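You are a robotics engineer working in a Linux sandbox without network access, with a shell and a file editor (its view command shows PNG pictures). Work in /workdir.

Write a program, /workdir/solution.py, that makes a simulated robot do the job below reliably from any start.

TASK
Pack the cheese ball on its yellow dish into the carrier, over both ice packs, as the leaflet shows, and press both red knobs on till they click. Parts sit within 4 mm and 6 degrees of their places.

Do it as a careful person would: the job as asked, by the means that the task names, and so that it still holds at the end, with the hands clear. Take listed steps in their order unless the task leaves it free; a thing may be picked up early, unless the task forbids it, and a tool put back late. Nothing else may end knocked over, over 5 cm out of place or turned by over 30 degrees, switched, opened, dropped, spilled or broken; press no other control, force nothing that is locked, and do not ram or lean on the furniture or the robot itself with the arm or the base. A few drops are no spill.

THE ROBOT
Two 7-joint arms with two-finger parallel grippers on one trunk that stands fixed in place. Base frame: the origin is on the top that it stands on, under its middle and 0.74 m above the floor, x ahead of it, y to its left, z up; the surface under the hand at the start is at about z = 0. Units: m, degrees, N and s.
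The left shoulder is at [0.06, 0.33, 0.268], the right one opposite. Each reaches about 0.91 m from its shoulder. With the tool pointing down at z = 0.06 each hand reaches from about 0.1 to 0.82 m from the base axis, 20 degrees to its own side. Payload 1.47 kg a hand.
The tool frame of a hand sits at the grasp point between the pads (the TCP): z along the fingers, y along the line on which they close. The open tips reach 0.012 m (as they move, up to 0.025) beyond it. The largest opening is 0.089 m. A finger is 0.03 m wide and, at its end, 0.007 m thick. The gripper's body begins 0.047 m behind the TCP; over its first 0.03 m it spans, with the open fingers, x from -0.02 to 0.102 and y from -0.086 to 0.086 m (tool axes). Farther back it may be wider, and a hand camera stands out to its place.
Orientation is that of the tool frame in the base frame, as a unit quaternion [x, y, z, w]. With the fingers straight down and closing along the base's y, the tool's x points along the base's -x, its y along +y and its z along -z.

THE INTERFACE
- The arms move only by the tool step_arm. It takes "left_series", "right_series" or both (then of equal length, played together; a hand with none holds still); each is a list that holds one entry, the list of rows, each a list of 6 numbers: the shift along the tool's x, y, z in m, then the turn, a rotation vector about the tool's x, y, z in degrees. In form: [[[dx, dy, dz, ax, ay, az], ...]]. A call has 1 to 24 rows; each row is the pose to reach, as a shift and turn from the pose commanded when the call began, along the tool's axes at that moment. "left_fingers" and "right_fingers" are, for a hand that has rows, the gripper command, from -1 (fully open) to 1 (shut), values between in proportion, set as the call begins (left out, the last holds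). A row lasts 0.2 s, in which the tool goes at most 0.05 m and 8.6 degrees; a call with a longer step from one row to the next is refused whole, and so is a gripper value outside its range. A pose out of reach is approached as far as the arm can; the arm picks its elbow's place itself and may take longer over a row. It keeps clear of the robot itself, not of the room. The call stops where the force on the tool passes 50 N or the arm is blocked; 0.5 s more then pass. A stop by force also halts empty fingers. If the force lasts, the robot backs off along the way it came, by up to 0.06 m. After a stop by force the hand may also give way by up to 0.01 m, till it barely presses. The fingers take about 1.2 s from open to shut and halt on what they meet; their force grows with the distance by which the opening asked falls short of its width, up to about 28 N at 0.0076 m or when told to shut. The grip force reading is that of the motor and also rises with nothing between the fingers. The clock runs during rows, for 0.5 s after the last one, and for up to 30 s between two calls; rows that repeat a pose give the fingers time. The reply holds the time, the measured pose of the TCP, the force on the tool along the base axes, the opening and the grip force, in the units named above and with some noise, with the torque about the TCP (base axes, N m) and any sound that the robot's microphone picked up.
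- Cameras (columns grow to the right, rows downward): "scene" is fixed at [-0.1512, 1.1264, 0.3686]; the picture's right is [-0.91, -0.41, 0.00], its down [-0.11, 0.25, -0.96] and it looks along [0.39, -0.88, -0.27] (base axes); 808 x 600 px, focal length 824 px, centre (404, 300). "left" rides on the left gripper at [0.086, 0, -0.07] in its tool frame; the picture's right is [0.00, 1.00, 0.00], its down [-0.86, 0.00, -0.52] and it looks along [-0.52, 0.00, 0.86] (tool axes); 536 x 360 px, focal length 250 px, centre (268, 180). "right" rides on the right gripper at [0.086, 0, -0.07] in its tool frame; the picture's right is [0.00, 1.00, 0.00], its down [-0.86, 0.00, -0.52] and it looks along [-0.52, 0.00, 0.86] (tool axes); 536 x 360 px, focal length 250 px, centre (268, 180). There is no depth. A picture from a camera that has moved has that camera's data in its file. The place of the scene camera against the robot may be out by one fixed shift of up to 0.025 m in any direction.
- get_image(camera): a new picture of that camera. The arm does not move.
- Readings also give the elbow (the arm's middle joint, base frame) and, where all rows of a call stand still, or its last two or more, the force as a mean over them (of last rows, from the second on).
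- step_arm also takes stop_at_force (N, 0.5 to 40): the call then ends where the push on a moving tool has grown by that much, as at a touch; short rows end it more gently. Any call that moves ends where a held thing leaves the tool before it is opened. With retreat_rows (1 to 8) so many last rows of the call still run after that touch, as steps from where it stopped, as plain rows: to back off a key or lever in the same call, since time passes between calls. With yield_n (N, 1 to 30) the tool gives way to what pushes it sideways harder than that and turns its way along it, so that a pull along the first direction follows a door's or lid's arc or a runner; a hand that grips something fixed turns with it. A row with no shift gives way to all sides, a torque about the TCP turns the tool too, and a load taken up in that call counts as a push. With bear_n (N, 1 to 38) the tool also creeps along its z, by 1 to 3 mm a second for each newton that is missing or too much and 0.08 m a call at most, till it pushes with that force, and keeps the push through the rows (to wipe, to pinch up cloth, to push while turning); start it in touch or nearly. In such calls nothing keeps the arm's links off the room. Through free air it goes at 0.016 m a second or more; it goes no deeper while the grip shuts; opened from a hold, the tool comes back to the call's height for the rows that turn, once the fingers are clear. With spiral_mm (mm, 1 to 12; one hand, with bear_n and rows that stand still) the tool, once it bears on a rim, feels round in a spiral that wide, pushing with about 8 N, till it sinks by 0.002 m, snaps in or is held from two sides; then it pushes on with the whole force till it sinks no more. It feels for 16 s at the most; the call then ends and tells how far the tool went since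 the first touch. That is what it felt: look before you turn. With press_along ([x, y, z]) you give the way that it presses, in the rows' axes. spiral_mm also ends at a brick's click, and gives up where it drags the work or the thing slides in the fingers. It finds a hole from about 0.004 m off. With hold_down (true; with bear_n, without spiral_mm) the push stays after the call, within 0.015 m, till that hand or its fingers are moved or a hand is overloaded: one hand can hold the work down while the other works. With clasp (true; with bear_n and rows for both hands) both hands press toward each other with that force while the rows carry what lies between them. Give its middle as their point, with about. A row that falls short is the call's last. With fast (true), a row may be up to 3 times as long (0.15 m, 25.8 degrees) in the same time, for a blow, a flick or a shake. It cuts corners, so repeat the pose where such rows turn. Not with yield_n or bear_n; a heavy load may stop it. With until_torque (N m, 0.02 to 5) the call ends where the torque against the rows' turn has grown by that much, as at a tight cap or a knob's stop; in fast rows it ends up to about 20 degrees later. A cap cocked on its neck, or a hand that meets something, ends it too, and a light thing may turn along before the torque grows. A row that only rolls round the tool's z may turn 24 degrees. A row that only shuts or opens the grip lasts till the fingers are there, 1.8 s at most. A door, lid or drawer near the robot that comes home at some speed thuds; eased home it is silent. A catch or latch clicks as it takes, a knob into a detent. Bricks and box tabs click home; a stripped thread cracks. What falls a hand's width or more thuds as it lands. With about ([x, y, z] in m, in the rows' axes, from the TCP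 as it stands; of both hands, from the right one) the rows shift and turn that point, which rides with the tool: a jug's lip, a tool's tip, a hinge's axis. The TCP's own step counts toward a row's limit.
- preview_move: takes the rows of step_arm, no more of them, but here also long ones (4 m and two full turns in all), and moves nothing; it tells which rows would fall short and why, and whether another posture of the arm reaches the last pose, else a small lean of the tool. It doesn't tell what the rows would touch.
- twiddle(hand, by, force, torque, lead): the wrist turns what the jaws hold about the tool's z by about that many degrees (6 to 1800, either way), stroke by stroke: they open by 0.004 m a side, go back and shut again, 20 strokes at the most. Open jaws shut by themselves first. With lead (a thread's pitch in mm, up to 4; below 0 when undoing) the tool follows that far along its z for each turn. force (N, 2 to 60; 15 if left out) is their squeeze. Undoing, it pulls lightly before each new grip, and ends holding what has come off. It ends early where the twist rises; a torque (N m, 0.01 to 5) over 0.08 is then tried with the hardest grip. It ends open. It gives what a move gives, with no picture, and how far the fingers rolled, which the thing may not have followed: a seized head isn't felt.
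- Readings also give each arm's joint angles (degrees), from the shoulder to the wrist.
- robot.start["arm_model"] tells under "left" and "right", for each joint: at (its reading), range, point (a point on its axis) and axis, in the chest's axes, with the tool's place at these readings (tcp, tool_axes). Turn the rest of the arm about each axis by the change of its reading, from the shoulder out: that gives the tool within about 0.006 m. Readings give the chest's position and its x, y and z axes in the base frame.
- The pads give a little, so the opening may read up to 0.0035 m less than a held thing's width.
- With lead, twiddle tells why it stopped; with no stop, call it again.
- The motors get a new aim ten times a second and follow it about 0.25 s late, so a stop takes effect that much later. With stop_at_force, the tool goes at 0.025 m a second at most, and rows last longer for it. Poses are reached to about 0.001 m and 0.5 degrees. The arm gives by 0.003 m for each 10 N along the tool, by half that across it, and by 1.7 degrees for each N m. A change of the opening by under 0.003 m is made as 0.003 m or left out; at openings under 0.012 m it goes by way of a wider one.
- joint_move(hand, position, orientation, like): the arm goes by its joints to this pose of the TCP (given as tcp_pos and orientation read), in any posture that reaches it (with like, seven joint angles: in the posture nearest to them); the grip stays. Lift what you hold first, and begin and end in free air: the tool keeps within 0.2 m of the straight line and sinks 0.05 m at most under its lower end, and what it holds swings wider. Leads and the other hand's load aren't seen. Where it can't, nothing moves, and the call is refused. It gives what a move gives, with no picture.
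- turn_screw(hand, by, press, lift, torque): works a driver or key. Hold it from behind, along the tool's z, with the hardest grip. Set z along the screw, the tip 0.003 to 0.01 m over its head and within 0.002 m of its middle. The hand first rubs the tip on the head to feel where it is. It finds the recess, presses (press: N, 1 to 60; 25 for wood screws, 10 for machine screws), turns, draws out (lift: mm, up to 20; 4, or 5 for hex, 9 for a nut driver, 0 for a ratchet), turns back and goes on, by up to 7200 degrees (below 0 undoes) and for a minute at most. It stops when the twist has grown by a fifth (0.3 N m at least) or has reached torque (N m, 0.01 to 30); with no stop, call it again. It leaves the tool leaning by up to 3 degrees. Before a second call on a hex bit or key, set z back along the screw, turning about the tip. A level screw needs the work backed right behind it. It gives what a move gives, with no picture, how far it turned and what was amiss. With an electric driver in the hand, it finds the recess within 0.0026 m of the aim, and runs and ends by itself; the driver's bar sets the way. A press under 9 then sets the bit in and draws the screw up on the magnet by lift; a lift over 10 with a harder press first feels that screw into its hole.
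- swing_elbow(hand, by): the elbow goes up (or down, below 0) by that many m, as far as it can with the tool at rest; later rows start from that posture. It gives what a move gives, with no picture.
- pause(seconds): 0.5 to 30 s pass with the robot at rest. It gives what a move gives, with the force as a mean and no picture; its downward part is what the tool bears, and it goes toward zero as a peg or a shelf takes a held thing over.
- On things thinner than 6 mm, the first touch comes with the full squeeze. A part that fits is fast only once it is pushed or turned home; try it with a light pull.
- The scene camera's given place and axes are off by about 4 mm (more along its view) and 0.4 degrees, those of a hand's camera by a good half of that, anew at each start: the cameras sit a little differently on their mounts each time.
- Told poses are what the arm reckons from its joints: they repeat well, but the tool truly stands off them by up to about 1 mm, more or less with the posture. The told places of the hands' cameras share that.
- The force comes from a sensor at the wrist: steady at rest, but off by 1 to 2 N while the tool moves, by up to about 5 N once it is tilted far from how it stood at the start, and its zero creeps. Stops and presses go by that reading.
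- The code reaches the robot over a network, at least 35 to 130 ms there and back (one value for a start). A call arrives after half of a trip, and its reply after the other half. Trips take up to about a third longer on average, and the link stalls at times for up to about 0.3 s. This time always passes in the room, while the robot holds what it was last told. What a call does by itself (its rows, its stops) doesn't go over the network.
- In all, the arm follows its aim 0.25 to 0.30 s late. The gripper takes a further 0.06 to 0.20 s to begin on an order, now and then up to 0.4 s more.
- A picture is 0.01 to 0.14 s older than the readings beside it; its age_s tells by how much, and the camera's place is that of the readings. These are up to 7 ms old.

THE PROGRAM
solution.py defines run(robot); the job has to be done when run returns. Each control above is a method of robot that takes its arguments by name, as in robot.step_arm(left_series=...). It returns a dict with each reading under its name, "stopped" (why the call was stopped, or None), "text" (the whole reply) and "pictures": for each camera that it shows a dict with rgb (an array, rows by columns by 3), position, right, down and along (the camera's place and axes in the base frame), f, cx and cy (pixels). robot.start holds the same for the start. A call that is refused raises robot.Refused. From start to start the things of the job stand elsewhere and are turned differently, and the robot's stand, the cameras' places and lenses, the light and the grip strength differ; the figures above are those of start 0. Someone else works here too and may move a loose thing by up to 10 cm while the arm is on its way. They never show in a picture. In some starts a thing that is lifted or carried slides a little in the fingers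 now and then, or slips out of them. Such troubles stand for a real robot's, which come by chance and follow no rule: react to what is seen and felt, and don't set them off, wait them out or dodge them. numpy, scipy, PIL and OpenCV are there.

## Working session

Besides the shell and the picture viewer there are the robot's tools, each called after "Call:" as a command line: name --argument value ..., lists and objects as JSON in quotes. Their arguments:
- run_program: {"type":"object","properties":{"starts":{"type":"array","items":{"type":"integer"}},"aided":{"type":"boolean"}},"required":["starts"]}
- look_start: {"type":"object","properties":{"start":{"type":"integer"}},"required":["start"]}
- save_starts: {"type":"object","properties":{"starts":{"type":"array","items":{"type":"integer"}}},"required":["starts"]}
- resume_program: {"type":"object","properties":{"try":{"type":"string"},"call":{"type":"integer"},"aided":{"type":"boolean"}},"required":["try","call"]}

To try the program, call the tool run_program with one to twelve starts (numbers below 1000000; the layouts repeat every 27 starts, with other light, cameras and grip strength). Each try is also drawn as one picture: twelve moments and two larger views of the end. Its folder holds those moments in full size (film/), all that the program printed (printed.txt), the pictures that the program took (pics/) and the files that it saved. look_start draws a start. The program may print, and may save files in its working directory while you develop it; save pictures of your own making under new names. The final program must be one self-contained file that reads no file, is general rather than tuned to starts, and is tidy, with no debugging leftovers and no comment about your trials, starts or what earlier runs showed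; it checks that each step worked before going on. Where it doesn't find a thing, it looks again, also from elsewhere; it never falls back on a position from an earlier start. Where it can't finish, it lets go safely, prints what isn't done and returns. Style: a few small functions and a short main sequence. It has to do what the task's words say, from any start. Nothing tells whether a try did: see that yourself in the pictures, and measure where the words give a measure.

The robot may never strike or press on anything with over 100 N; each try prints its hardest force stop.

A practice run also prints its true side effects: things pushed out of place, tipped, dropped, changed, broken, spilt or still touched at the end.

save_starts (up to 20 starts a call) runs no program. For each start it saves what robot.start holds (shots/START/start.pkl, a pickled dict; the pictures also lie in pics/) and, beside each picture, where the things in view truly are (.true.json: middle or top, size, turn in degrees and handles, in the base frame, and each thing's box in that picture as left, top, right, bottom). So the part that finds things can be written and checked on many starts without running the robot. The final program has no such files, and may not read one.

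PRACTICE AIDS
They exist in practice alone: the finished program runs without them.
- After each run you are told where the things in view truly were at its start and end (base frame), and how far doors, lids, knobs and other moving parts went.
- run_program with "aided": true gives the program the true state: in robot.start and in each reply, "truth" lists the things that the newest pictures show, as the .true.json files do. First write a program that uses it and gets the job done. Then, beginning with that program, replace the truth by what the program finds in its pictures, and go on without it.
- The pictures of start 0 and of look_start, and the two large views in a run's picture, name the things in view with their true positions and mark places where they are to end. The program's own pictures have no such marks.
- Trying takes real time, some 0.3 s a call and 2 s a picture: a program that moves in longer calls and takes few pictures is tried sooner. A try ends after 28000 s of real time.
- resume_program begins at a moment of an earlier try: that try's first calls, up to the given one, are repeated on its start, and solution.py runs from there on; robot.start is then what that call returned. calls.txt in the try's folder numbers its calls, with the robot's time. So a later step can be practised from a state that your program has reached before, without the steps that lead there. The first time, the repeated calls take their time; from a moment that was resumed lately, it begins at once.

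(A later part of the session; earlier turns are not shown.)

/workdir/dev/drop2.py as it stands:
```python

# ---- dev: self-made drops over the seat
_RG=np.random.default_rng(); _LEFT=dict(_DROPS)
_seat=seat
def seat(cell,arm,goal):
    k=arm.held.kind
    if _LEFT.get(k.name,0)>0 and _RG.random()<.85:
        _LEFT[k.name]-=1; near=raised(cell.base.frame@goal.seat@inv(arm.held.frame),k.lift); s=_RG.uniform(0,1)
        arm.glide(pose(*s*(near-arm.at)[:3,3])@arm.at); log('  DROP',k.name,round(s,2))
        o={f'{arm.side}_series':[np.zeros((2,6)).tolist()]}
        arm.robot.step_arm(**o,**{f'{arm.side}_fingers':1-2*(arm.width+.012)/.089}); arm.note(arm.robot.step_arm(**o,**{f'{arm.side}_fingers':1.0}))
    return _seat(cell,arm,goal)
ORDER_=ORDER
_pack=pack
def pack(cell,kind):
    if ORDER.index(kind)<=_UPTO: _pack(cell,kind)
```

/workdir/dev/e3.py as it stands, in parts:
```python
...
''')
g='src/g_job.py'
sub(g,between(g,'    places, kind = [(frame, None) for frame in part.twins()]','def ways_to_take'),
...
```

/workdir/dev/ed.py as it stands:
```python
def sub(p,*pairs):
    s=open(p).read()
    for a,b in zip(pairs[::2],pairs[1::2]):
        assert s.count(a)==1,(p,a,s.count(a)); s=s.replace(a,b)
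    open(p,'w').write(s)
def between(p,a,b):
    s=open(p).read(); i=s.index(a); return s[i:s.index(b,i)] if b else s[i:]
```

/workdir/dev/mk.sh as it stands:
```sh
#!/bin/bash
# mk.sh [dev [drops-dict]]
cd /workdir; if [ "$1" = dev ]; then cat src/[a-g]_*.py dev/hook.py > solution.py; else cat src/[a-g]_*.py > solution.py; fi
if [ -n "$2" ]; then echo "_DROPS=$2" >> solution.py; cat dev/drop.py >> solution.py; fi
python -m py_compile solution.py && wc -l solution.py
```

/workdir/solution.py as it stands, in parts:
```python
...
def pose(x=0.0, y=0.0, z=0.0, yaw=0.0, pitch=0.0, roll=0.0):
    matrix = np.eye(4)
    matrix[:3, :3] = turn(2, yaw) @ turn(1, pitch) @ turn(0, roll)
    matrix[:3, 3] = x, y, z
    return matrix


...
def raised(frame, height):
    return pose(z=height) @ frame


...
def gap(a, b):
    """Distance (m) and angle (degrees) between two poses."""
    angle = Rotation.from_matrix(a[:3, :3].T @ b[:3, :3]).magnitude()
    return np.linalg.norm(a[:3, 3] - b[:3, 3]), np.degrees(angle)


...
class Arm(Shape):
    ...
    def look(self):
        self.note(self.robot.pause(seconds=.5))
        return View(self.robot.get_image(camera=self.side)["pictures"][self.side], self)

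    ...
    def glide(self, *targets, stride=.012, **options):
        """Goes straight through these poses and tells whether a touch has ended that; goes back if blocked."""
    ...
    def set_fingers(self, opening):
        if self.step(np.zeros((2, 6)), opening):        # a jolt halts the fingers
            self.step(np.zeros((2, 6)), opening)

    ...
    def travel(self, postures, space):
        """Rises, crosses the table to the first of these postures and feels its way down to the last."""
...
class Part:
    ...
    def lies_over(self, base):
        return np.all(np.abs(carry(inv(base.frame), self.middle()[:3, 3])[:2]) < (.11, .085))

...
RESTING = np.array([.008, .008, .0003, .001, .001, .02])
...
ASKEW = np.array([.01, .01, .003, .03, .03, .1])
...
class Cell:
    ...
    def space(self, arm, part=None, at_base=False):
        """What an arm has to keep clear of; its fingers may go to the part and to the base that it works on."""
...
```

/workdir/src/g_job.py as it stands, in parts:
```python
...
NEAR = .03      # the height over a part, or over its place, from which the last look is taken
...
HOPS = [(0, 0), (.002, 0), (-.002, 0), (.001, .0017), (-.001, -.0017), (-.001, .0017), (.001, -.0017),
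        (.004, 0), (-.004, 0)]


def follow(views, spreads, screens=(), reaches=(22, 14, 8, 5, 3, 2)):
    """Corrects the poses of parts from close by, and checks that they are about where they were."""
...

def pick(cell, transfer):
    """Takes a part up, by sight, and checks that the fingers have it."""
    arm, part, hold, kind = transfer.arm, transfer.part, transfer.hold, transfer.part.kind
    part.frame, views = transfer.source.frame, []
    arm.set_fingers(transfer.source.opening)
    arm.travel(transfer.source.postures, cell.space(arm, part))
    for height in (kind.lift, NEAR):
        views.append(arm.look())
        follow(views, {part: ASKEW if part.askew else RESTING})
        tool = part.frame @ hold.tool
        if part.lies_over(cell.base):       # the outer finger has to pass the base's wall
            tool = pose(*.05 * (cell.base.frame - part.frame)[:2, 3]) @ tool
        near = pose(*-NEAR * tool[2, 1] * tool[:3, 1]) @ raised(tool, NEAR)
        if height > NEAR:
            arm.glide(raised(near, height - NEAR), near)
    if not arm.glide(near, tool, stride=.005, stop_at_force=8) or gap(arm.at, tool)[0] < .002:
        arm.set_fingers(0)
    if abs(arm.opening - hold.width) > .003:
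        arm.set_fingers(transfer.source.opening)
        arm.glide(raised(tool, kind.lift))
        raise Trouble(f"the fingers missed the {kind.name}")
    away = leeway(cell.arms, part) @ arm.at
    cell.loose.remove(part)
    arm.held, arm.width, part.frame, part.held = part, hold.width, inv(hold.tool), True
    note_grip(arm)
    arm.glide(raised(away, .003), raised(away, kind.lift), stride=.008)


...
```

View /tmp/p.png

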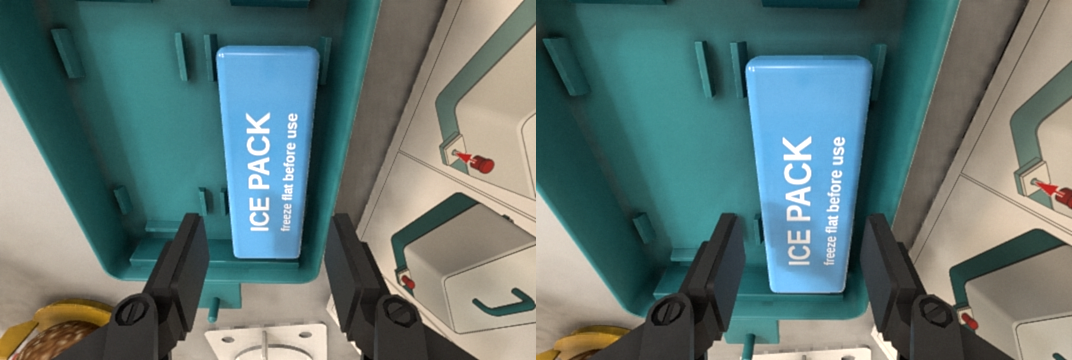

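```bash
cd /workdir && rm -rf src_v7 && cp -r src src_v7 && python - <<'E'
import sys; sys.path.insert(0,'dev')
from ed import *
old=between('src/g_job.py','def pick(cell, transfer):','    if abs(arm.opening - hold.width) > .003:')
new='''def enclose(arm, near, tool, shifts):
    """Lowers the open fingers round a part, trying these level shifts in turn; tells whether they got there."""
    for shift in shifts:
        aim = pose(*shift) @ tool
        if not arm.glide(pose(*shift) @ near, aim, stride=.005, stop_at_force=8) or gap(arm.at, aim)[0] < .002:
            return True
        arm.glide(near)
    return False


def pick(cell, transfer):
    """Takes a part up, by sight, and checks that the fingers have it."""
    arm, part, hold, kind = transfer.arm, transfer.part, transfer.hold, transfer.part.kind
    part.frame, views = transfer.source.frame, []
    arm.set_fingers(transfer.source.opening)
    arm.travel(transfer.source.postures, cell.space(arm, part))
    for height in (kind.lift, NEAR):
        views.append(arm.look())
        follow(views, {part: ASKEW if part.askew else RESTING})
        tool = part.frame @ hold.tool
        near = pose(*-NEAR * tool[2, 1] * tool[:3, 1]) @ raised(tool, NEAR)
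        if height > NEAR:
            arm.glide(raised(near, height - NEAR), near)
    inward = tool[:2, 1] * np.sign(tool[:2, 1] @ (cell.base.frame - tool)[:2, 3])
    if enclose(arm, near, tool, np.outer(INSETS if part.lies_over(cell.base) else 0, inward)):
        arm.set_fingers(0)
'''
sub('src/g_job.py',old,new,
'''        (.004, 0), (-.004, 0)]
''','''        (.004, 0), (-.004, 0)]
# How far toward the base's middle the fingers are tried in turn, to get between its wall and a part in it.
INSETS = (.002, .0035, .0005, .005, -.001)
''')
E
bash dev/mk.sh dev; echo "_DROPS={'ice pack':3}; _UPTO=0" >> solution.py; cat dev/drop2.py >> solution.py; python -m py_compile solution.py
```

```text
1596 solution.py
```

Call:
run_program --starts '[253,259,256,251]' --aided true

```text
start 253: the program ran to its end; ended at 865 s after 437 calls; force stops 0; side effects: none; picture: runs/030_start253/film.png
truly, at the start (base frame, m): carrier base middle [0.418, -0.185, 0.031], turned -86.0 degrees; ice pack middle [0.17, -0.022, 0.011], turned -3.0 degrees; ice pack middle [0.239, 0.114, 0.011], turned -92.0 degrees; carrier shelf middle [0.505, -0.542, 0.018], turned -76.0 degrees; cheese ball dish middle [0.263, -0.453, 0.047], turned -16.0 degrees; carrier dome middle [0.529, 0.206, 0.068], turned -15.0 degrees; locking knob middle [0.13, -0.573, 0.011], turned 86.0 degrees; locking knob middle [0.402, -0.724, 0.011], turned -160.0 degrees; leaflet middle [0.641, -0.175, 0.133], turned -89.0 degrees
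truly, at the end (base frame, m): carrier base middle [0.417, -0.185, 0.031], turned -85.0 degrees; ice pack middle [0.457, -0.182, 0.016], turned 95.0 degrees; ice pack middle [0.377, -0.188, 0.016], turned 94.0 degrees; carrier shelf middle [0.505, -0.542, 0.018], turned -76.0 degrees; cheese ball dish middle [0.263, -0.453, 0.047], turned -16.0 degrees; carrier dome middle [0.529, 0.206, 0.068], turned -15.0 degrees; locking knob middle [0.13, -0.573, 0.011], turned 86.0 degrees; locking knob middle [0.402, -0.724, 0.011], turned -160.0 degrees; microwave time dial middle [0.291, 0.532, 0.327], turned to 0.0 degrees (shut 0.0, open 330.0); microwave start button middle [0.3, 0.51, 0.219], slid to -0.0 (shut 0.0, open 0.002)
truly, parts that move: microwave time dial turns from 0 (shut) to 330 (open) degrees: 0 at the start, 0 to 0 on the way, 0 at the end; microwave start button slides from 0 (shut) to 2 (open) mm: -0 at the start, -0 to -0 on the way, -0 at the end
Trying again: the ice pack slipped out of the fingers.
Trying again: the ice pack slipped out of the fingers.
Trying again: the ice pack slipped out of the fingers.
The carrier is packed; a knob has not clicked.

start 259: the program ran to its end; ended at 1065 s after 547 calls; force stops 0; side effects: none; picture: runs/030_start259/film.png
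truly, at the start (base frame, m): carrier base middle [0.367, 0.048, 0.031], turned -92.0 degrees; ice pack middle [0.225, 0.225, 0.011], turned 84.0 degrees; ice pack middle [0.16, 0.507, 0.011], turned 61.0 degrees; carrier shelf middle [0.508, -0.25, 0.018], turned 20.0 degrees; cheese ball dish middle [0.249, -0.381, 0.047], turned -79.0 degrees; carrier dome middle [0.389, 0.381, 0.068], turned -86.0 degrees; locking knob middle [0.291, -0.267, 0.011], turned 166.0 degrees; locking knob middle [0.282, -0.149, 0.011], turned -79.0 degrees; leaflet middle [0.635, 0.109, 0.133], turned -87.0 degrees
truly, at the end (base frame, m): carrier base middle [0.362, 0.049, 0.031], turned -93.0 degrees; ice pack middle [0.402, 0.047, 0.016], turned -93.0 degrees; ice pack middle [0.322, 0.05, 0.016], turned -92.0 degrees; carrier shelf middle [0.508, -0.25, 0.018], turned 20.0 degrees; cheese ball dish middle [0.249, -0.381, 0.047], turned -79.0 degrees; carrier dome middle [0.389, 0.381, 0.068], turned -86.0 degrees; locking knob middle [0.291, -0.267, 0.011], turned 166.0 degrees; locking knob middle [0.282, -0.149, 0.011], turned -79.0 degrees
Trying again: the ice pack slipped out of the fingers.
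Trying again: the ice pack slipped out of the fingers.
Trying again: the ice pack slipped out of the fingers.
Trying again: the ice pack is not where it was.
The carrier is packed; a knob has not clicked.

start 256: the program ran to its end; ended at 1241 s after 628 calls; force stops 1, the hardest at 50 N; side effects: none; picture: runs/030_start256/film.png
truly, at the start (base frame, m): carrier base middle [0.325, -0.144, 0.031], turned 1.0 degrees; ice pack middle [0.268, 0.117, 0.011], turned -93.0 degrees; ice pack middle [0.144, 0.158, 0.011], turned 47.0 degrees; carrier shelf middle [0.452, -0.513, 0.018], turned 102.0 degrees; cheese ball dish middle [0.205, -0.368, 0.047], turned 92.0 degrees; carrier dome middle [0.424, 0.273, 0.068], turned -80.0 degrees; locking knob middle [0.197, -0.533, 0.011], turned -90.0 degrees; locking knob middle [0.148, -0.485, 0.011], turned -57.0 degrees; leaflet middle [0.623, -0.119, 0.133], turned -92.0 degrees
truly, at the end (base frame, m): carrier base middle [0.33, -0.144, 0.031], turned 0.0 degrees; ice pack middle [0.329, -0.105, 0.016], turned 1.0 degrees; ice pack middle [0.33, -0.184, 0.016], turned 0.0 degrees; carrier shelf middle [0.452, -0.513, 0.018], turned 102.0 degrees; cheese ball dish middle [0.205, -0.368, 0.047], turned 92.0 degrees; carrier dome middle [0.424, 0.273, 0.068], turned -80.0 degrees; locking knob middle [0.197, -0.533, 0.011], turned -90.0 degrees; locking knob middle [0.148, -0.485, 0.011], turned -57.0 degrees
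truly, parts that move: microwave stop button slides from 0 (shut) to 2 (open) mm: -0 at the start, -0 to -0 on the way, -0 at the end
Trying again: the ice pack slipped out of the fingers.
Trying again: the ice pack slipped out of the fingers.
Trying again: the fingers missed the ice pack.
Trying again: the ice pack slipped out of the fingers.
Trying again: the ice pack slipped out of the fingers.
The carrier is packed; a knob has not clicked.

start 251: the program ran to its end; ended at 893 s after 458 calls; force stops 0; side effects: none; picture: runs/030_start251/film.png
truly, at the start (base frame, m): carrier base middle [0.409, -0.052, 0.031], turned -87.0 degrees; ice pack middle [0.159, 0.028, 0.011], turned 163.0 degrees; ice pack middle [0.189, 0.176, 0.011], turned -96.0 degrees; carrier shelf middle [0.419, -0.396, 0.018], turned -91.0 degrees; carrier dome middle [0.471, 0.309, 0.068], turned -177.0 degrees; locking knob middle [0.442, -0.567, 0.011], turned 120.0 degrees; locking knob middle [0.256, -0.241, 0.011], turned -53.0 degrees; leaflet middle [0.643, -0.094, 0.133], turned -90.0 degrees
truly, at the end (base frame, m): carrier base middle [0.411, -0.052, 0.031], turned -86.0 degrees; ice pack middle [0.451, -0.051, 0.016], turned -87.0 degrees; ice pack middle [0.37, -0.054, 0.016], turned 94.0 degrees; carrier shelf middle [0.419, -0.396, 0.018], turned -91.0 degrees; cheese ball dish middle [0.151, -0.545, 0.047], turned 9.0 degrees; carrier dome middle [0.471, 0.309, 0.068], turned -177.0 degrees; locking knob middle [0.442, -0.567, 0.011], turned 120.0 degrees; locking knob middle [0.256, -0.241, 0.011], turned -53.0 degrees
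truly, parts that move: microwave start button slides from 0 (shut) to 2 (open) mm: -0 at the start, -0 to -0 on the way, -0 at the end
Trying again: the ice pack slipped out of the fingers.
Trying again: the ice pack slipped out of the fingers.
Trying again: the ice pack slipped out of the fingers.
Trying again: the ice pack slipped out of the fingers.
The carrier is packed; a knob has not clicked.
```

```bash
cd /workdir; grep -n "=====\|!!\|IDENT\|DROP\|stopped" runs/030_start256/log.txt | cut -c1-250 | head -60
```

```text
15:===== ice pack right cost 0.09 lean 0 x -0.0 w 0.053 goal tilt 0 open 0.075 
35:  DROP ice pack 0.16
39:!! Trying again: the ice pack slipped out of the fingers.
98:  IDENT ice pack [18, 19, 20] [([0.144, 0.158, -0.0], False, 'err [-0.2  0.3 -0. ] yaw 0.2 tilt 0.0/0')]
115:  IDENT ice pack [21, 22, 23] [([0.36, -0.107, 0.023], True, 'err [-0.4  0.1 -1.5] yaw -0.3 tilt 14.3/14')]
122:===== ice pack right cost 3.16 lean 10 x 0.019 w 0.053 goal tilt 0 open 0.075 
123:===== ice pack right cost 3.16 lean 10 x 0.019 w 0.053 goal tilt 0 open 0.075 
143:  DROP ice pack 0.63
147:!! Trying again: the ice pack slipped out of the fingers.
207:  IDENT ice pack [38, 39, 40] [([0.144, 0.158, -0.0], False, 'err [-0.1  0.1 -0. ] yaw 0.3 tilt 0.0/0')]
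224:  IDENT ice pack [41, 42, 43] [([0.312, -0.105, 0.01], True, 'err [ 0.4  0.9 -1.8] yaw 0.0 tilt 6.1/8')]
231:===== ice pack right cost 5.32 lean 0 x -0.0 w 0.053 goal tilt 0 open 0.057999999999999996 
232:===== ice pack right cost 5.32 lean 0 x -0.0 w 0.053 goal tilt 0 open 0.057999999999999996 
243:262 527.8 step r [0.3137, -0.1014, 0.0601] F [-0.1, -0.6, 0.2] M [0.12, 0.0, 0.02] w 0.0576 0.3 {'stop_at_force': 8} ['stopped in row 6 (right hand): the force on the tool changed by as much as was asked; the commanded pose now l']
245:264 530.4 step r [0.3129, -0.1027, 0.0602] F [-0.1, -0.7, -0.6] M [0.11, -0.02, 0.01] w 0.0576 0.0 {'stop_at_force': 8} ['stopped in row 5 (right hand): the force on the tool passed its limit at 50 N (the readings are from after the']
247:266 533.3 step r [0.3136, -0.0991, 0.0608] F [0.1, -0.4, -0.6] M [0.07, 0.01, 0.0] w 0.0576 0.0 {'stop_at_force': 8} ['stopped in row 5 (right hand): the force on the tool changed by as much as was asked; the commanded pose now l']
249:268 536.4 step r [0.3128, -0.1052, 0.0526] F [0.0, -2.2, 0.5] M [0.11, -0.03, 0.0] w 0.0576 0.1 {'stop_at_force': 8} ['stopped in row 7 (right hand): the force on the tool changed by as much as was asked; the commanded pose now l']
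251:270 539.4 step r [0.3136, -0.0983, 0.0601] F [-0.1, -0.7, -0.3] M [0.1, -0.02, 0.01] w 0.0576 0.1 {'stop_at_force': 8} ['stopped in row 6 (right hand): the force on the tool changed by as much as was asked; the commanded pose now l']
255:!! Trying again: the fingers missed the ice pack.
315:  IDENT ice pack [56, 57, 58] [([0.144, 0.158, -0.0], False, 'err [-0.1  0.1 -0. ] yaw 0.3 tilt 0.0/0')]
332:  IDENT ice pack [59, 60, 61] [([0.312, -0.109, 0.011], True, 'err [ 0.2  0.6 -0.9] yaw -0.3 tilt 3.8/0')]
339:===== ice pack right cost 3.42 lean 0 x -0.0 w 0.053 goal tilt 0 open 0.065 
340:===== ice pack right cost 3.42 lean 0 x -0.0 w 0.053 goal tilt 0 open 0.065 
361:  DROP ice pack 0.23
365:!! Trying again: the ice pack slipped out of the fingers.
426:  IDENT ice pack [76, 77, 78] [([0.144, 0.158, -0.0], False, 'err [-0.   0.2 -0. ] yaw 0.3 tilt 0.0/0')]
443:  IDENT ice pack [79, 80, 81] [([0.35, -0.103, 0.017], True, 'err [ 0.1  0.3 -1.7] yaw 0.0 tilt 10.1/10')]
450:===== ice pack right cost 4.17 lean 10 x 0.059 w 0.053 goal tilt 0 open 0.075 
451:===== ice pack right cost 4.17 lean 10 x 0.059 w 0.053 goal tilt 0 open 0.075 
465:502 1013.5 step r [0.4031, -0.1065, 0.101] F [0.0, -0.8, -1.1] M [0.14, -0.01, 0.0] w 0.0133 1.6  ['stopped in row 7 (right hand): the held thing left the tool; the commanded pose is now the measured one']
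467:!! Trying again: the ice pack slipped out of the fingers.
528:  IDENT ice pack [95, 96, 97] [([0.144, 0.158, -0.0], False, 'err [-0.   0.3 -0. ] yaw 0.3 tilt 0.0/0')]
546:  IDENT ice pack [98, 99, 100] [([0.329, -0.102, 0.004], True, 'err [ 0.1  0.9 -0.6] yaw -0.3 tilt 0.2/0')]
548:===== ice pack right cost 0.17 lean 0 x -0.0 w 0.053 goal tilt 0 open 0.075 
576:621 1229.8 step r [0.3294, -0.1815, 0.0364] F [0.6, -0.8, -2.3] M [0.19, 0.0, -0.01] w 0.0533 27.1 {'stop_at_force': 5} ['stopped in row 19 (right hand): the force on the tool changed by as much as was asked; the commanded pose now ']
583:!! The carrier is packed; a knob has not clicked.
```

```bash
cd /workdir && grep -n -B6 "is not where" runs/030_start259/log.txt | cut -c1-250 | head -20;  grep -n "=====\|!!\|IDENT\|DROP" runs/030_start259/log.txt | cut -c1-200
```

```text
430-455 920.4 step l [0.1623, 0.5101, 0.0934] F [0.0, 0.2, 0.1] M [-0.02, -0.01, 0.01] w 0.0756 0.0 {'stop_at_force': 8} 
431-457 get_image left shot 75
432-  FIT16 ice pack share 0.98 moved [ 2.8 -2.1 -0. ] [ 0.  -0.  -0.1] err [-3.3 -1.4 -0.1] yaw 0.4 tilt 0.0/0
433-458 923.1 step l [0.1588, 0.509, 0.063] F [0.1, 0.2, -0.1] M [-0.03, 0.01, 0.01] w 0.0756 0.1  
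434-460 get_image left shot 76
435-  FIT17 ice pack share 0.15 moved [  4.  -10.5  -0. ] [ 0.  -0.   0.1] err [-40.4 -71.9  -0.1] yaw 0.5 tilt 0.0/0
436:!! Trying again: the ice pack is not where it was.
14:===== ice pack right cost 0.11 lean 0 x -0.0 w 0.053 goal tilt 0 open 0.075 
34:  DROP ice pack 0.94
38:!! Trying again: the ice pack slipped out of the fingers.
101:  IDENT ice pack [17, 18, 19] [([0.16, 0.507, -0.0], False, 'err [-0.   0.1 -0.1] yaw 0.6 tilt 0.0/0')]
118:  IDENT ice pack [20, 21, 22] [([0.406, 0.046, 0.004], True, 'err [ 0.5 -0.  -1.4] yaw -0.3 tilt 2.9/0')]
125:===== ice pack left cost 5.2 lean 0 x -0.0 w 0.053 goal tilt 0 open 0.057999999999999996 
126:===== ice pack left cost 5.2 lean 0 x -0.0 w 0.053 goal tilt 0 open 0.057999999999999996 
148:  DROP ice pack 0.02
152:!! Trying again: the ice pack slipped out of the fingers.
217:  IDENT ice pack [36, 37, 38] [([0.16, 0.507, -0.0], False, 'err [-0.1  0.2 -0.1] yaw 0.6 tilt 0.0/0')]
234:  IDENT ice pack [39, 40, 41] [([0.405, 0.093, 0.024], True, 'err [-0.3  0.4 -1.5] yaw 0.3 tilt 15.7/15')]
241:===== ice pack left cost 3.2 lean 10 x 0.059 w 0.053 goal tilt 0 open 0.075 
242:===== ice pack left cost 3.2 lean 10 x 0.059 w 0.053 goal tilt 0 open 0.075 
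263:  DROP ice pack 0.28
267:!! Trying again: the ice pack slipped out of the fingers.
332:  IDENT ice pack [55, 56, 57] [([0.16, 0.507, -0.0], False, 'err [-0.3  0.  -0.1] yaw 0.7 tilt 0.0/0')]
351:  IDENT ice pack [58, 59, 60] [([0.404, 0.076, 0.019], True, 'err [-0.5  0.4 -2.1] yaw 0.5 tilt 7.2/7')]
358:===== ice pack left cost 4.13 lean 10 x 0.059 w 0.053 goal tilt 0 open 0.075 
359:===== ice pack left cost 4.13 lean 10 x 0.059 w 0.053 goal tilt 0 open 0.075 
423:  IDENT ice pack [72, 73, 74] [([0.16, 0.507, -0.0], False, 'err [-0.1  0.1 -0.1] yaw 0.6 tilt 0.0/0')]
425:===== ice pack left cost 0.99 lean -10 x -0.004 w 0.053 goal tilt 0 open 0.075 
436:!! Trying again: the ice pack is not where it was.
481:  IDENT ice pack [83, 84, 85] [([0.186, 0.579, -0.0], False, 'err [ 0.1  0.1 -0.1] yaw 0.5 tilt 0.0/0')]
483:===== ice pack left cost 0.52 lean 0 x -0.0 w 0.053 goal tilt 0 open 0.075 
520:!! The carrier is packed; a knob has not clicked.
```

```bash
cd /workdir && python - <<'E'
import sys; sys.path.insert(0,'dev')
from ed import *
sub('src/g_job.py','aim, stride=.005, stop_at_force=8)','aim, stride=.003, stop_at_force=8)')
E
bash dev/mk.sh dev; (MODE=all timeout 560 python dev/t10.py 2>&1 | tail -32 | cut -c1-200)
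```

```text
1596 solution.py
0 pack:r-10/0.7 pack:l-10/1.0 helf:l-0/0.4 dish:r-10/0.6 dome:l10/0.1 knob:r-10/0.9 knob:r-30/1.8 13s
1 pack:r-0/0.1 pack:l10/1.6 helf:l-0/0.1 dish:l-10/0.6 dome:l10/0.0 knob:l-10/0.9 knob:l-20/1.0 11s
2 pack:r-0/0.7 pack:l20/2.7 helf:r-0/0.0 dish:r-10/0.7 dome:l10/0.1 knob:r-10/1.3 knob>T0:r-30/1.7 knob:l-10/0.9 28s
3 pack:r-0/0.3 pack:l-0/0.8 helf:r10/0.5 dish:r-10/0.5 dome:l20/0.5 knob:r-10/0.9 knob:r-20/1.0 6s
4 pack:r-0/0.3 pack:l10/0.9 helf:l-0/0.1 dish:l-10/0.6 dome:l10/0.1 knob:l-20/0.9 knob:l-30/5.2 13s
5 pack:l-0/0.1 pack:r10/1.1 helf:r-0/0.0 dish:l-10/0.6 dome:l10/0.1 knob:r-20/0.9 knob:l-30/1.4 8s
6 pack:l-0/0.1 pack:r-10/0.8 helf:r-0/0.2 dish:r-0/0.9 dome:l10/0.1 knob:r-20/1.3 knob>T0:r-20/1.5 knob:l-10/2.4 26s
7 pack:r-0/0.2 pack:l-0/1.9 helf:r-0/0.4 dish:r-10/0.9 dome:l10/0.1 knob:r-10/0.8 knob:r-20/0.9 12s
8 pack:r-0/0.1 pack:r-0/0.1 helf:r-0/0.0 dish:r-10/0.7 dome:l10/0.0 knob:r-10/0.8 knob:l-10/0.9 9s
9 pack:r-0/0.1 pack:r10/2.3 helf:r10/0.5 dish:r-10/0.5 dome:l10/0.0 knob:l-10/0.9 knob:l-20/0.9 15s
10 pack:r-0/0.1 pack:r-0/0.1 helf:r-0/0.0 dish:r-10/0.5 dome:l10/0.3 knob:r-20/0.9 knob:r-20/1.0 9s
11 pack:r-0/0.1 pack:r-0/0.1 helf:r-0/0.1 dish:r-10/0.5 dome:r10/0.1 knob:r-0/1.8 knob:r-0/3.4 11s
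12 pack:l-0/0.7 pack:l30/1.8 helf:l-0/0.1 dish:l-10/0.9 dome:l10/0.0 knob:l-10/0.9 knob:l-20/1.0 15s
13 pack:r-0/0.1 pack:r-0/0.2 helf:r-0/0.0 dish:l-20/1.2 dome:l10/0.1 knob:r-10/1.5 knob:r-20/2.1 10s
14 pack:r-0/0.1 pack:l-0/1.7 helf:r-0/0.0 dish:l-10/0.6 dome:l10/0.1 knob:r-10/0.8 knob:r-20/1.3 10s
15 pack:r-0/0.5 pack:r-0/0.6 helf:r-0/0.0 dish:l-10/0.8 dome:l10/0.1 knob:r-20/1.0 knob:r-20/1.1 9s
16 pack:r-0/0.1 pack:l-10/1.0 helf:r-0/0.1 dish:l-10/1.1 dome:l10/0.0 knob:l-10/0.9 knob:l-20/0.9 12s
17 pack:r10/0.6 pack:r-0/0.7 helf:l-0/0.1 dish:l-10/0.6 dome:l10/0.1 knob:r-10/0.8 knob:l-10/0.9 13s
18 pack:r-0/0.1 pack:r-0/0.2 helf:r-0/0.1 dish:r-10/0.6 dome:l10/0.1 knob:l-10/0.9 knob:r-20/1.3 9s
19 pack:r-0/0.2 pack:r-0/0.4 helf:r-0/0.0 dish:r-10/0.6 dome:l10/0.1 knob:r-10/0.8 knob:l-20/1.0 6s
20 pack:r-0/0.1 pack:r-10/2.0 helf:r-0/0.0 dish:r-10/0.5 dome:l10/0.0 knob:l-20/0.9 knob:r-20/1.0 12s
21 pack:l-0/0.1 pack:r-0/0.2 helf:r-0/0.2 dish:r-10/0.5 dome:r20/0.5 knob:r-10/0.9 knob:r-20/1.2 6s
22 pack:r-10/0.5 pack:l-10/0.9 helf:l-0/0.1 dish:l-0/2.4 dome:l10/0.0 knob:l-10/1.1 knob:l-10/1.8 13s
23 pack:r-0/0.1 pack:l-0/0.7 helf:l-0/0.0 dish:l-10/0.5 dome:l10/0.1 knob:l-10/0.9 knob:l-20/1.1 8s
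24 pack:r-0/0.6 pack:l20/1.6 helf:r-0/0.0 dish:l-10/0.6 dome:l10/0.0 knob:l-20/0.9 knob:r-10/1.3 13s
25 pack:l-0/0.1 pack:r-0/0.8 helf:r-0/0.3 dish:r-10/0.7 dome:l10/0.1 knob:r-10/0.8 knob:r-10/0.9 8s
26 pack:r-0/0.1 pack:l-0/0.1 helf:r-0/0.0 dish:r-10/0.6 dome:l20/0.5 knob:l-20/1.0 knob:r-20/2.9 11s
```

Call:
run_program --starts '[260,261,262,263,264,265,266,267,268,269,270,271]' --aided true

```text
start 260: the program ran to its end; ended at 505 s after 328 calls; force stops 0; side effects: none; picture: runs/031_start260/film.png
truly, at the start (base frame, m): carrier base middle [0.394, 0.016, 0.031], turned -84.0 degrees; ice pack middle [0.226, 0.119, 0.011], turned 96.0 degrees; ice pack middle [0.225, 0.384, 0.011], turned -45.0 degrees; carrier shelf middle [0.255, -0.411, 0.018], turned -114.0 degrees; cheese ball dish middle [0.14, -0.068, 0.047], turned -67.0 degrees; carrier dome middle [0.572, 0.346, 0.068], turned -177.0 degrees; locking knob middle [0.256, -0.212, 0.011], turned 102.0 degrees; locking knob middle [0.352, -0.215, 0.011], turned -60.0 degrees; leaflet middle [0.625, -0.042, 0.133], turned -86.0 degrees
truly, at the end (base frame, m): carrier base middle [0.395, 0.018, 0.031], turned -84.0 degrees; ice pack middle [0.435, 0.022, 0.016], turned 96.0 degrees; ice pack middle [0.356, 0.015, 0.016], turned 96.0 degrees; carrier shelf middle [0.395, 0.019, 0.048], turned -84.0 degrees; cheese ball dish middle [0.396, 0.019, 0.081], turned 95.0 degrees; carrier dome middle [0.396, 0.018, 0.11], turned 96.0 degrees; locking knob middle [0.382, 0.15, 0.058], turned 178.0 degrees; locking knob middle [0.409, -0.114, 0.058], turned -145.0 degrees
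truly, parts that move: microwave time dial turns from 0 (shut) to 330 (open) degrees: 0 at the start, 0 to 0 on the way, 0 at the end
The carrier is packed; both knobs have clicked.

start 261: the program ran to its end; ended at 945 s after 585 calls; force stops 0; side effects: none; picture: runs/031_start261/film.png
truly, at the start (base frame, m): carrier base middle [0.409, -0.094, 0.031], turned -80.0 degrees; ice pack middle [0.199, -0.026, 0.011], turned 141.0 degrees; ice pack middle [0.074, 0.143, 0.011], turned -5.0 degrees; carrier shelf middle [0.413, -0.434, 0.018], turned -169.0 degrees; carrier dome middle [0.413, 0.293, 0.068], turned -87.0 degrees; locking knob middle [0.227, -0.18, 0.011], turned 172.0 degrees; locking knob middle [0.251, -0.246, 0.011], turned -136.0 degrees; leaflet middle [0.636, -0.104, 0.133], turned -90.0 degrees
truly, at the end (base frame, m): carrier base middle [0.408, -0.095, 0.031], turned -80.0 degrees; ice pack middle [0.369, -0.102, 0.016], turned 99.0 degrees; carrier shelf middle [0.409, -0.097, 0.048], turned 100.0 degrees; cheese ball dish middle [0.41, -0.095, 0.081], turned 99.0 degrees; carrier dome middle [0.409, -0.096, 0.11], turned -81.0 degrees; locking knob middle [0.386, 0.036, 0.058], turned -28.0 degrees; locking knob middle [0.43, -0.226, 0.058], turned 163.0 degrees
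Trying again: the ice pack slipped out of the fingers.
Trying again: the ice pack slipped out of the fingers.
Trying again: the knob slipped out of the fingers.
The carrier is packed; both knobs have clicked.

start 262: the program ran to its end; ended at 615 s after 380 calls; force stops 0; side effects: none; picture: runs/031_start262/film.png
truly, at the start (base frame, m): carrier base middle [0.409, -0.089, 0.031], turned -84.0 degrees; ice pack middle [0.241, 0.122, 0.011], turned -83.0 degrees; ice pack middle [0.099, 0.169, 0.011], turned 46.0 degrees; carrier shelf middle [0.38, -0.442, 0.018], turned 173.0 degrees; cheese ball dish middle [0.137, -0.128, 0.047], turned 26.0 degrees; carrier dome middle [0.467, 0.301, 0.068], turned -164.0 degrees; locking knob middle [0.185, -0.327, 0.011], turned -77.0 degrees; locking knob middle [0.419, -0.571, 0.011], turned 27.0 degrees; leaflet middle [0.634, -0.125, 0.133], turned -91.0 degrees
truly, at the end (base frame, m): carrier base middle [0.41, -0.089, 0.031], turned -83.0 degrees; ice pack middle [0.371, -0.093, 0.016], turned 96.0 degrees; ice pack middle [0.45, -0.085, 0.016], turned 96.0 degrees; carrier shelf middle [0.41, -0.09, 0.048], turned 97.0 degrees; cheese ball dish middle [0.409, -0.089, 0.081], turned -83.0 degrees; carrier dome middle [0.411, -0.09, 0.11], turned 96.0 degrees; locking knob middle [0.395, 0.043, 0.058], turned -2.0 degrees; locking knob middle [0.425, -0.221, 0.058], turned -129.0 degrees
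Trying again: the dish slipped out of the fingers.
The carrier is packed; both knobs have clicked.

start 263: the program ran to its end; ended at 517 s after 339 calls; force stops 0; side effects: none; picture: runs/031_start263/film.png
truly, at the start (base frame, m): carrier base middle [0.402, -0.002, 0.031], turned -91.0 degrees; ice pack middle [0.131, 0.113, 0.011], turned 84.0 degrees; ice pack middle [0.171, 0.317, 0.011], turned -73.0 degrees; carrier shelf middle [0.468, -0.429, 0.018], turned -165.0 degrees; cheese ball dish middle [0.193, -0.07, 0.047], turned 16.0 degrees; carrier dome middle [0.393, 0.356, 0.068], turned 108.0 degrees; locking knob middle [0.221, -0.447, 0.011], turned 90.0 degrees; locking knob middle [0.126, -0.227, 0.011], turned 123.0 degrees; leaflet middle [0.605, -0.05, 0.133], turned -89.0 degrees
truly, at the end (base frame, m): carrier base middle [0.403, -0.005, 0.031], turned -90.0 degrees; ice pack middle [0.363, -0.005, 0.016], turned -90.0 degrees; ice pack middle [0.443, -0.006, 0.016], turned -91.0 degrees; carrier shelf middle [0.403, -0.006, 0.048], turned -90.0 degrees; cheese ball dish middle [0.403, -0.005, 0.081], turned -91.0 degrees; carrier dome middle [0.403, -0.004, 0.11], turned 89.0 degrees; locking knob middle [0.402, -0.138, 0.058], turned 20.0 degrees; locking knob middle [0.404, 0.128, 0.058], turned 173.0 degrees
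truly, parts that move: microwave time dial turns from 0 (shut) to 330 (open) degrees: 0 at the start, 0 to 0 on the way, 0 at the end; microwave start button slides from 0 (shut) to 2 (open) mm: -0 at the start, -0 to -0 on the way, -0 at the end
The carrier is packed; both knobs have clicked.

start 264: the program ran to its end; ended at 520 s after 331 calls; force stops 0; side effects: none; picture: runs/031_start264/film.png
truly, at the start (base frame, m): carrier base middle [0.418, -0.205, 0.031], turned -92.0 degrees; ice pack middle [0.24, -0.235, 0.011], turned -66.0 degrees; ice pack middle [0.131, 0.146, 0.011], turned 75.0 degrees; carrier shelf middle [0.532, -0.571, 0.018], turned 1.0 degrees; cheese ball dish middle [0.301, -0.476, 0.047], turned 69.0 degrees; carrier dome middle [0.395, 0.193, 0.068], turned -92.0 degrees; locking knob middle [0.081, -0.504, 0.011], turned -48.0 degrees; locking knob middle [0.301, -0.641, 0.011], turned -12.0 degrees; leaflet middle [0.633, -0.19, 0.133], turned -91.0 degrees
truly, at the end (base frame, m): carrier base middle [0.417, -0.206, 0.031], turned -91.0 degrees; ice pack middle [0.457, -0.208, 0.016], turned 88.0 degrees; ice pack middle [0.378, -0.205, 0.016], turned -91.0 degrees; carrier shelf middle [0.417, -0.208, 0.048], turned 89.0 degrees; cheese ball dish middle [0.417, -0.207, 0.081], turned 89.0 degrees; carrier dome middle [0.417, -0.206, 0.11], turned -91.0 degrees; locking knob middle [0.42, -0.074, 0.058], turned 117.0 degrees; locking knob middle [0.414, -0.339, 0.058], turned -122.0 degrees
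The carrier is packed; both knobs have clicked.

start 265: the program ran to its end; ended at 579 s after 377 calls; force stops 0; side effects: none; picture: runs/031_start265/film.png
truly, at the start (base frame, m): carrier base middle [0.31, 0.058, 0.031], turned -179.0 degrees; ice pack middle [0.203, 0.282, 0.011], turned 148.0 degrees; ice pack middle [0.156, 0.523, 0.011], turned 40.0 degrees; carrier shelf middle [0.447, -0.253, 0.018], turned -22.0 degrees; cheese ball dish middle [0.111, -0.15, 0.047], turned 105.0 degrees; carrier dome middle [0.473, 0.503, 0.068], turned 49.0 degrees; locking knob middle [0.234, -0.269, 0.011], turned 177.0 degrees; locking knob middle [0.317, -0.082, 0.011], turned 66.0 degrees; leaflet middle [0.602, 0.095, 0.133], turned -90.0 degrees
truly, at the end (base frame, m): carrier base middle [0.311, 0.057, 0.031], turned -179.0 degrees; ice pack middle [0.31, 0.096, 0.016], turned -179.0 degrees; ice pack middle [0.311, 0.018, 0.016], turned -179.0 degrees; carrier shelf middle [0.312, 0.057, 0.048], turned -179.0 degrees; cheese ball dish middle [0.311, 0.057, 0.081], turned -179.0 degrees; carrier dome middle [0.31, 0.057, 0.11], turned -179.0 degrees; locking knob middle [0.444, 0.059, 0.058], turned 152.0 degrees; locking knob middle [0.178, 0.054, 0.058], turned -68.0 degrees
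truly, parts that move: microwave time dial turns from 0 (shut) to 330 (open) degrees: 0 at the start, 0 to 0 on the way, 0 at the end; microwave start button slides from 0 (shut) to 2 (open) mm: -0 at the start, -0 to -0 on the way, -0 at the end; microwave stop button slides from 0 (shut) to 2 (open) mm: -0 at the start, -0 to -0 on the way, -0 at the end
Trying again: the dish cannot be brought to its place.
The carrier is packed; both knobs have clicked.

start 266: the program ran to its end; ended at 808 s after 500 calls; force stops 0; side effects: none; picture: runs/031_start266/film.png
truly, at the start (base frame, m): carrier base middle [0.402, 0.169, 0.031], turned 84.0 degrees; ice pack middle [0.208, 0.202, 0.011], turned -51.0 degrees; ice pack middle [0.243, 0.473, 0.011], turned 174.0 degrees; carrier shelf middle [0.446, -0.273, 0.018], turned -100.0 degrees; cheese ball dish middle [0.203, -0.132, 0.047], turned 157.0 degrees; carrier dome middle [0.529, 0.517, 0.068], turned 20.0 degrees; locking knob middle [0.169, -0.311, 0.011], turned -104.0 degrees; leaflet middle [0.637, 0.135, 0.133], turned -90.0 degrees
truly, at the end (base frame, m): carrier base middle [0.404, 0.169, 0.031], turned 85.0 degrees; ice pack middle [0.444, 0.165, 0.016], turned -96.0 degrees; ice pack middle [0.364, 0.173, 0.016], turned 84.0 degrees; carrier shelf middle [0.403, 0.17, 0.048], turned -95.0 degrees; cheese ball dish middle [0.403, 0.169, 0.081], turned -96.0 degrees; carrier dome middle [0.405, 0.168, 0.11], turned -95.0 degrees; locking knob middle [0.391, 0.036, 0.058], turned 160.0 degrees; locking knob middle [0.416, 0.301, 0.058], turned -114.0 degrees
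truly, parts that move: microwave time dial turns from 0 (shut) to 330 (open) degrees: 0 at the start, 0 to 0 on the way, 0 at the end; microwave start button slides from 0 (shut) to 2 (open) mm: -0 at the start, -0 to -0 on the way, -0 at the end; microwave stop button slides from 0 (shut) to 2 (open) mm: -0 at the start, -0 to -0 on the way, -0 at the end
Trying again: the ice pack slipped out of the fingers.
Trying again: the ice pack slipped out of the fingers.
Trying again: the dish is not where it was.
The carrier is packed; both knobs have clicked.

start 267: the program ran to its end; ended at 645 s after 415 calls; force stops 0; side effects: none; picture: runs/031_start267/film.png
truly, at the start (base frame, m): carrier base middle [0.37, 0.053, 0.031], turned -94.0 degrees; ice pack middle [0.147, 0.041, 0.011], turned -99.0 degrees; ice pack middle [0.224, 0.386, 0.011], turned -23.0 degrees; carrier shelf middle [0.516, -0.344, 0.018], turned 118.0 degrees; cheese ball dish middle [0.272, -0.319, 0.047], turned -90.0 degrees; carrier dome middle [0.42, 0.384, 0.068], turned -88.0 degrees; locking knob middle [0.497, -0.088, 0.011], turned -82.0 degrees; locking knob middle [0.143, -0.231, 0.011], turned 39.0 degrees; leaflet middle [0.637, 0.099, 0.133], turned -88.0 degrees
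truly, at the end (base frame, m): carrier base middle [0.37, 0.053, 0.031], turned -94.0 degrees; ice pack middle [0.409, 0.051, 0.016], turned -94.0 degrees; ice pack middle [0.33, 0.055, 0.016], turned -95.0 degrees; carrier shelf middle [0.37, 0.054, 0.048], turned 86.0 degrees; cheese ball dish middle [0.37, 0.053, 0.081], turned -95.0 degrees; carrier dome middle [0.369, 0.051, 0.11], turned 86.0 degrees; locking knob middle [0.36, -0.08, 0.058], turned -76.0 degrees; locking knob middle [0.38, 0.185, 0.058], turned 111.0 degrees
truly, parts that move: microwave time dial turns from 0 (shut) to 330 (open) degrees: 0 at the start, 0 to 0 on the way, 0 at the end
Trying again: the ice pack slipped out of the fingers.
Trying again: the dish is not where it was.
The carrier is packed; both knobs have clicked.

start 268: the program ran to its end; ended at 696 s after 436 calls; force stops 1, the hardest at 50 N; side effects: none; picture: runs/031_start268/film.png
truly, at the start (base frame, m): carrier base middle [0.416, -0.081, 0.031], turned -95.0 degrees; ice pack middle [0.184, -0.138, 0.011], turned 155.0 degrees; ice pack middle [0.07, 0.18, 0.011], turned 61.0 degrees; carrier shelf middle [0.584, -0.485, 0.018], turned -123.0 degrees; cheese ball dish middle [0.226, -0.368, 0.047], turned 175.0 degrees; carrier dome middle [0.385, 0.295, 0.068], turned -63.0 degrees; locking knob middle [0.353, -0.504, 0.011], turned -50.0 degrees; locking knob middle [0.305, -0.555, 0.011], turned 5.0 degrees; leaflet middle [0.645, -0.082, 0.133], turned -90.0 degrees
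truly, at the end (base frame, m): carrier base middle [0.414, -0.081, 0.031], turned -96.0 degrees; ice pack middle [0.453, -0.086, 0.016], turned 84.0 degrees; ice pack middle [0.375, -0.078, 0.016], turned 84.0 degrees; carrier shelf middle [0.414, -0.082, 0.048], turned -96.0 degrees; cheese ball dish middle [0.415, -0.081, 0.081], turned 84.0 degrees; carrier dome middle [0.416, -0.082, 0.11], turned 84.0 degrees; locking knob middle [0.4, -0.213, 0.058], turned -166.0 degrees; locking knob middle [0.429, 0.051, 0.058], turned 92.0 degrees
truly, parts that move: microwave time dial turns from 0 (shut) to 330 (open) degrees: 0 at the start, 0 to 0 on the way, 0 at the end; microwave start button slides from 0 (shut) to 2 (open) mm: -0 at the start, -0 to -0 on the way, -0 at the end; microwave stop button slides from 0 (shut) to 2 (open) mm: -0 at the start, -0 to -0 on the way, -0 at the end
Trying again: the right arm was stopped on its way.
Trying again: the dish slipped out of the fingers.
The carrier is packed; both knobs have clicked.

start 269: the program ran to its end; ended at 724 s after 450 calls; force stops 0; side effects: none; picture: runs/031_start269/film.png
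truly, at the start (base frame, m): carrier base middle [0.41, -0.197, 0.031], turned -83.0 degrees; ice pack middle [0.222, -0.064, 0.011], turned -74.0 degrees; ice pack middle [0.157, 0.154, 0.011], turned -23.0 degrees; carrier shelf middle [0.482, -0.544, 0.018], turned -106.0 degrees; cheese ball dish middle [0.235, -0.483, 0.047], turned 28.0 degrees; carrier dome middle [0.478, 0.162, 0.068], turned 176.0 degrees; locking knob middle [0.271, -0.751, 0.011], turned -159.0 degrees; leaflet middle [0.636, -0.204, 0.133], turned -90.0 degrees
truly, at the end (base frame, m): carrier base middle [0.414, -0.203, 0.031], turned -82.0 degrees; ice pack middle [0.375, -0.209, 0.016], turned -83.0 degrees; ice pack middle [0.453, -0.198, 0.016], turned -83.0 degrees; carrier shelf middle [0.414, -0.205, 0.048], turned -82.0 degrees; cheese ball dish middle [0.414, -0.202, 0.081], turned -82.0 degrees; carrier dome middle [0.415, -0.204, 0.11], turned 98.0 degrees; locking knob middle [0.396, -0.071, 0.058], turned 105.0 degrees; locking knob middle [0.431, -0.335, 0.058], turned 34.0 degrees; microwave start button middle [0.299, 0.51, 0.219], slid to -0.0 (shut 0.0, open 0.002)
truly, parts that move: microwave start button slides from 0 (shut) to 2 (open) mm: -0 at the start, -0 to -0 on the way, -0 at the end
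Trying again: the dish slipped out of the fingers.
Trying again: the dome slipped out of the fingers.
The carrier is packed; both knobs have clicked.

start 270: the program ran to its end; ended at 632 s after 391 calls; force stops 0; side effects: none; picture: runs/031_start270/film.png
truly, at the start (base frame, m): carrier base middle [0.339, 0.118, 0.031], turned 162.0 degrees; ice pack middle [0.206, 0.345, 0.011], turned -179.0 degrees; ice pack middle [0.132, 0.533, 0.011], turned 29.0 degrees; carrier shelf middle [0.495, -0.294, 0.018], turned 129.0 degrees; cheese ball dish middle [0.263, -0.138, 0.047], turned -107.0 degrees; carrier dome middle [0.48, 0.496, 0.068], turned -70.0 degrees; locking knob middle [0.43, -0.063, 0.011], turned -111.0 degrees; locking knob middle [0.19, -0.357, 0.011], turned 46.0 degrees; leaflet middle [0.646, 0.099, 0.133], turned -90.0 degrees
truly, at the end (base frame, m): carrier base middle [0.34, 0.117, 0.031], turned 163.0 degrees; ice pack middle [0.328, 0.078, 0.016], turned -17.0 degrees; carrier shelf middle [0.341, 0.116, 0.048], turned -17.0 degrees; cheese ball dish middle [0.341, 0.117, 0.081], turned 163.0 degrees; carrier dome middle [0.341, 0.117, 0.11], turned -17.0 degrees; locking knob middle [0.467, 0.078, 0.058], turned -64.0 degrees; locking knob middle [0.212, 0.155, 0.058], turned -119.0 degrees
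truly, parts that move: microwave time dial turns from 0 (shut) to 330 (open) degrees: 0 at the start, 0 to 0 on the way, 0 at the end; microwave start button slides from 0 (shut) to 2 (open) mm: -0 at the start, -0 to -0 on the way, -0 at the end; microwave stop button slides from 0 (shut) to 2 (open) mm: -0 at the start, -0 to -0 on the way, -0 at the end
Trying again: there is no free way for the right arm.
Trying again: there is no free way for the right arm.
The carrier is packed; both knobs have clicked.

start 271: the program ran to its end; ended at 644 s after 423 calls; force stops 0; side effects: none; picture: runs/031_start271/film.png
truly, at the start (base frame, m): carrier base middle [0.402, 0.068, 0.031], turned -98.0 degrees; ice pack middle [0.204, 0.16, 0.011], turned -36.0 degrees; ice pack middle [0.203, 0.453, 0.011], turned 155.0 degrees; carrier shelf middle [0.502, -0.279, 0.018], turned -33.0 degrees; cheese ball dish middle [0.127, -0.176, 0.047], turned -175.0 degrees; carrier dome middle [0.391, 0.472, 0.068], turned -93.0 degrees; locking knob middle [0.251, -0.044, 0.011], turned 121.0 degrees; locking knob middle [0.325, -0.173, 0.011], turned -174.0 degrees; leaflet middle [0.63, 0.126, 0.133], turned -87.0 degrees; microwave start button middle [0.299, 0.81, 0.219], slid to -0.0 (shut 0.0, open 0.002)
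truly, at the end (base frame, m): carrier base middle [0.403, 0.068, 0.031], turned -97.0 degrees; ice pack middle [0.442, 0.063, 0.016], turned 82.0 degrees; ice pack middle [0.363, 0.073, 0.016], turned 82.0 degrees; carrier shelf middle [0.403, 0.07, 0.048], turned -97.0 degrees; cheese ball dish middle [0.403, 0.068, 0.081], turned -97.0 degrees; carrier dome middle [0.403, 0.07, 0.11], turned 83.0 degrees; locking knob middle [0.386, -0.064, 0.058], turned -176.0 degrees; locking knob middle [0.42, 0.2, 0.058], turned -70.0 degrees
truly, parts that move: microwave start button slides from 0 (shut) to 2 (open) mm: -0 at the start, -0 to -0 on the way, -0 at the end
Trying again: the dome is not where it was.
Trying again: the dome is not where it was.
The carrier is packed; both knobs have clicked.
```

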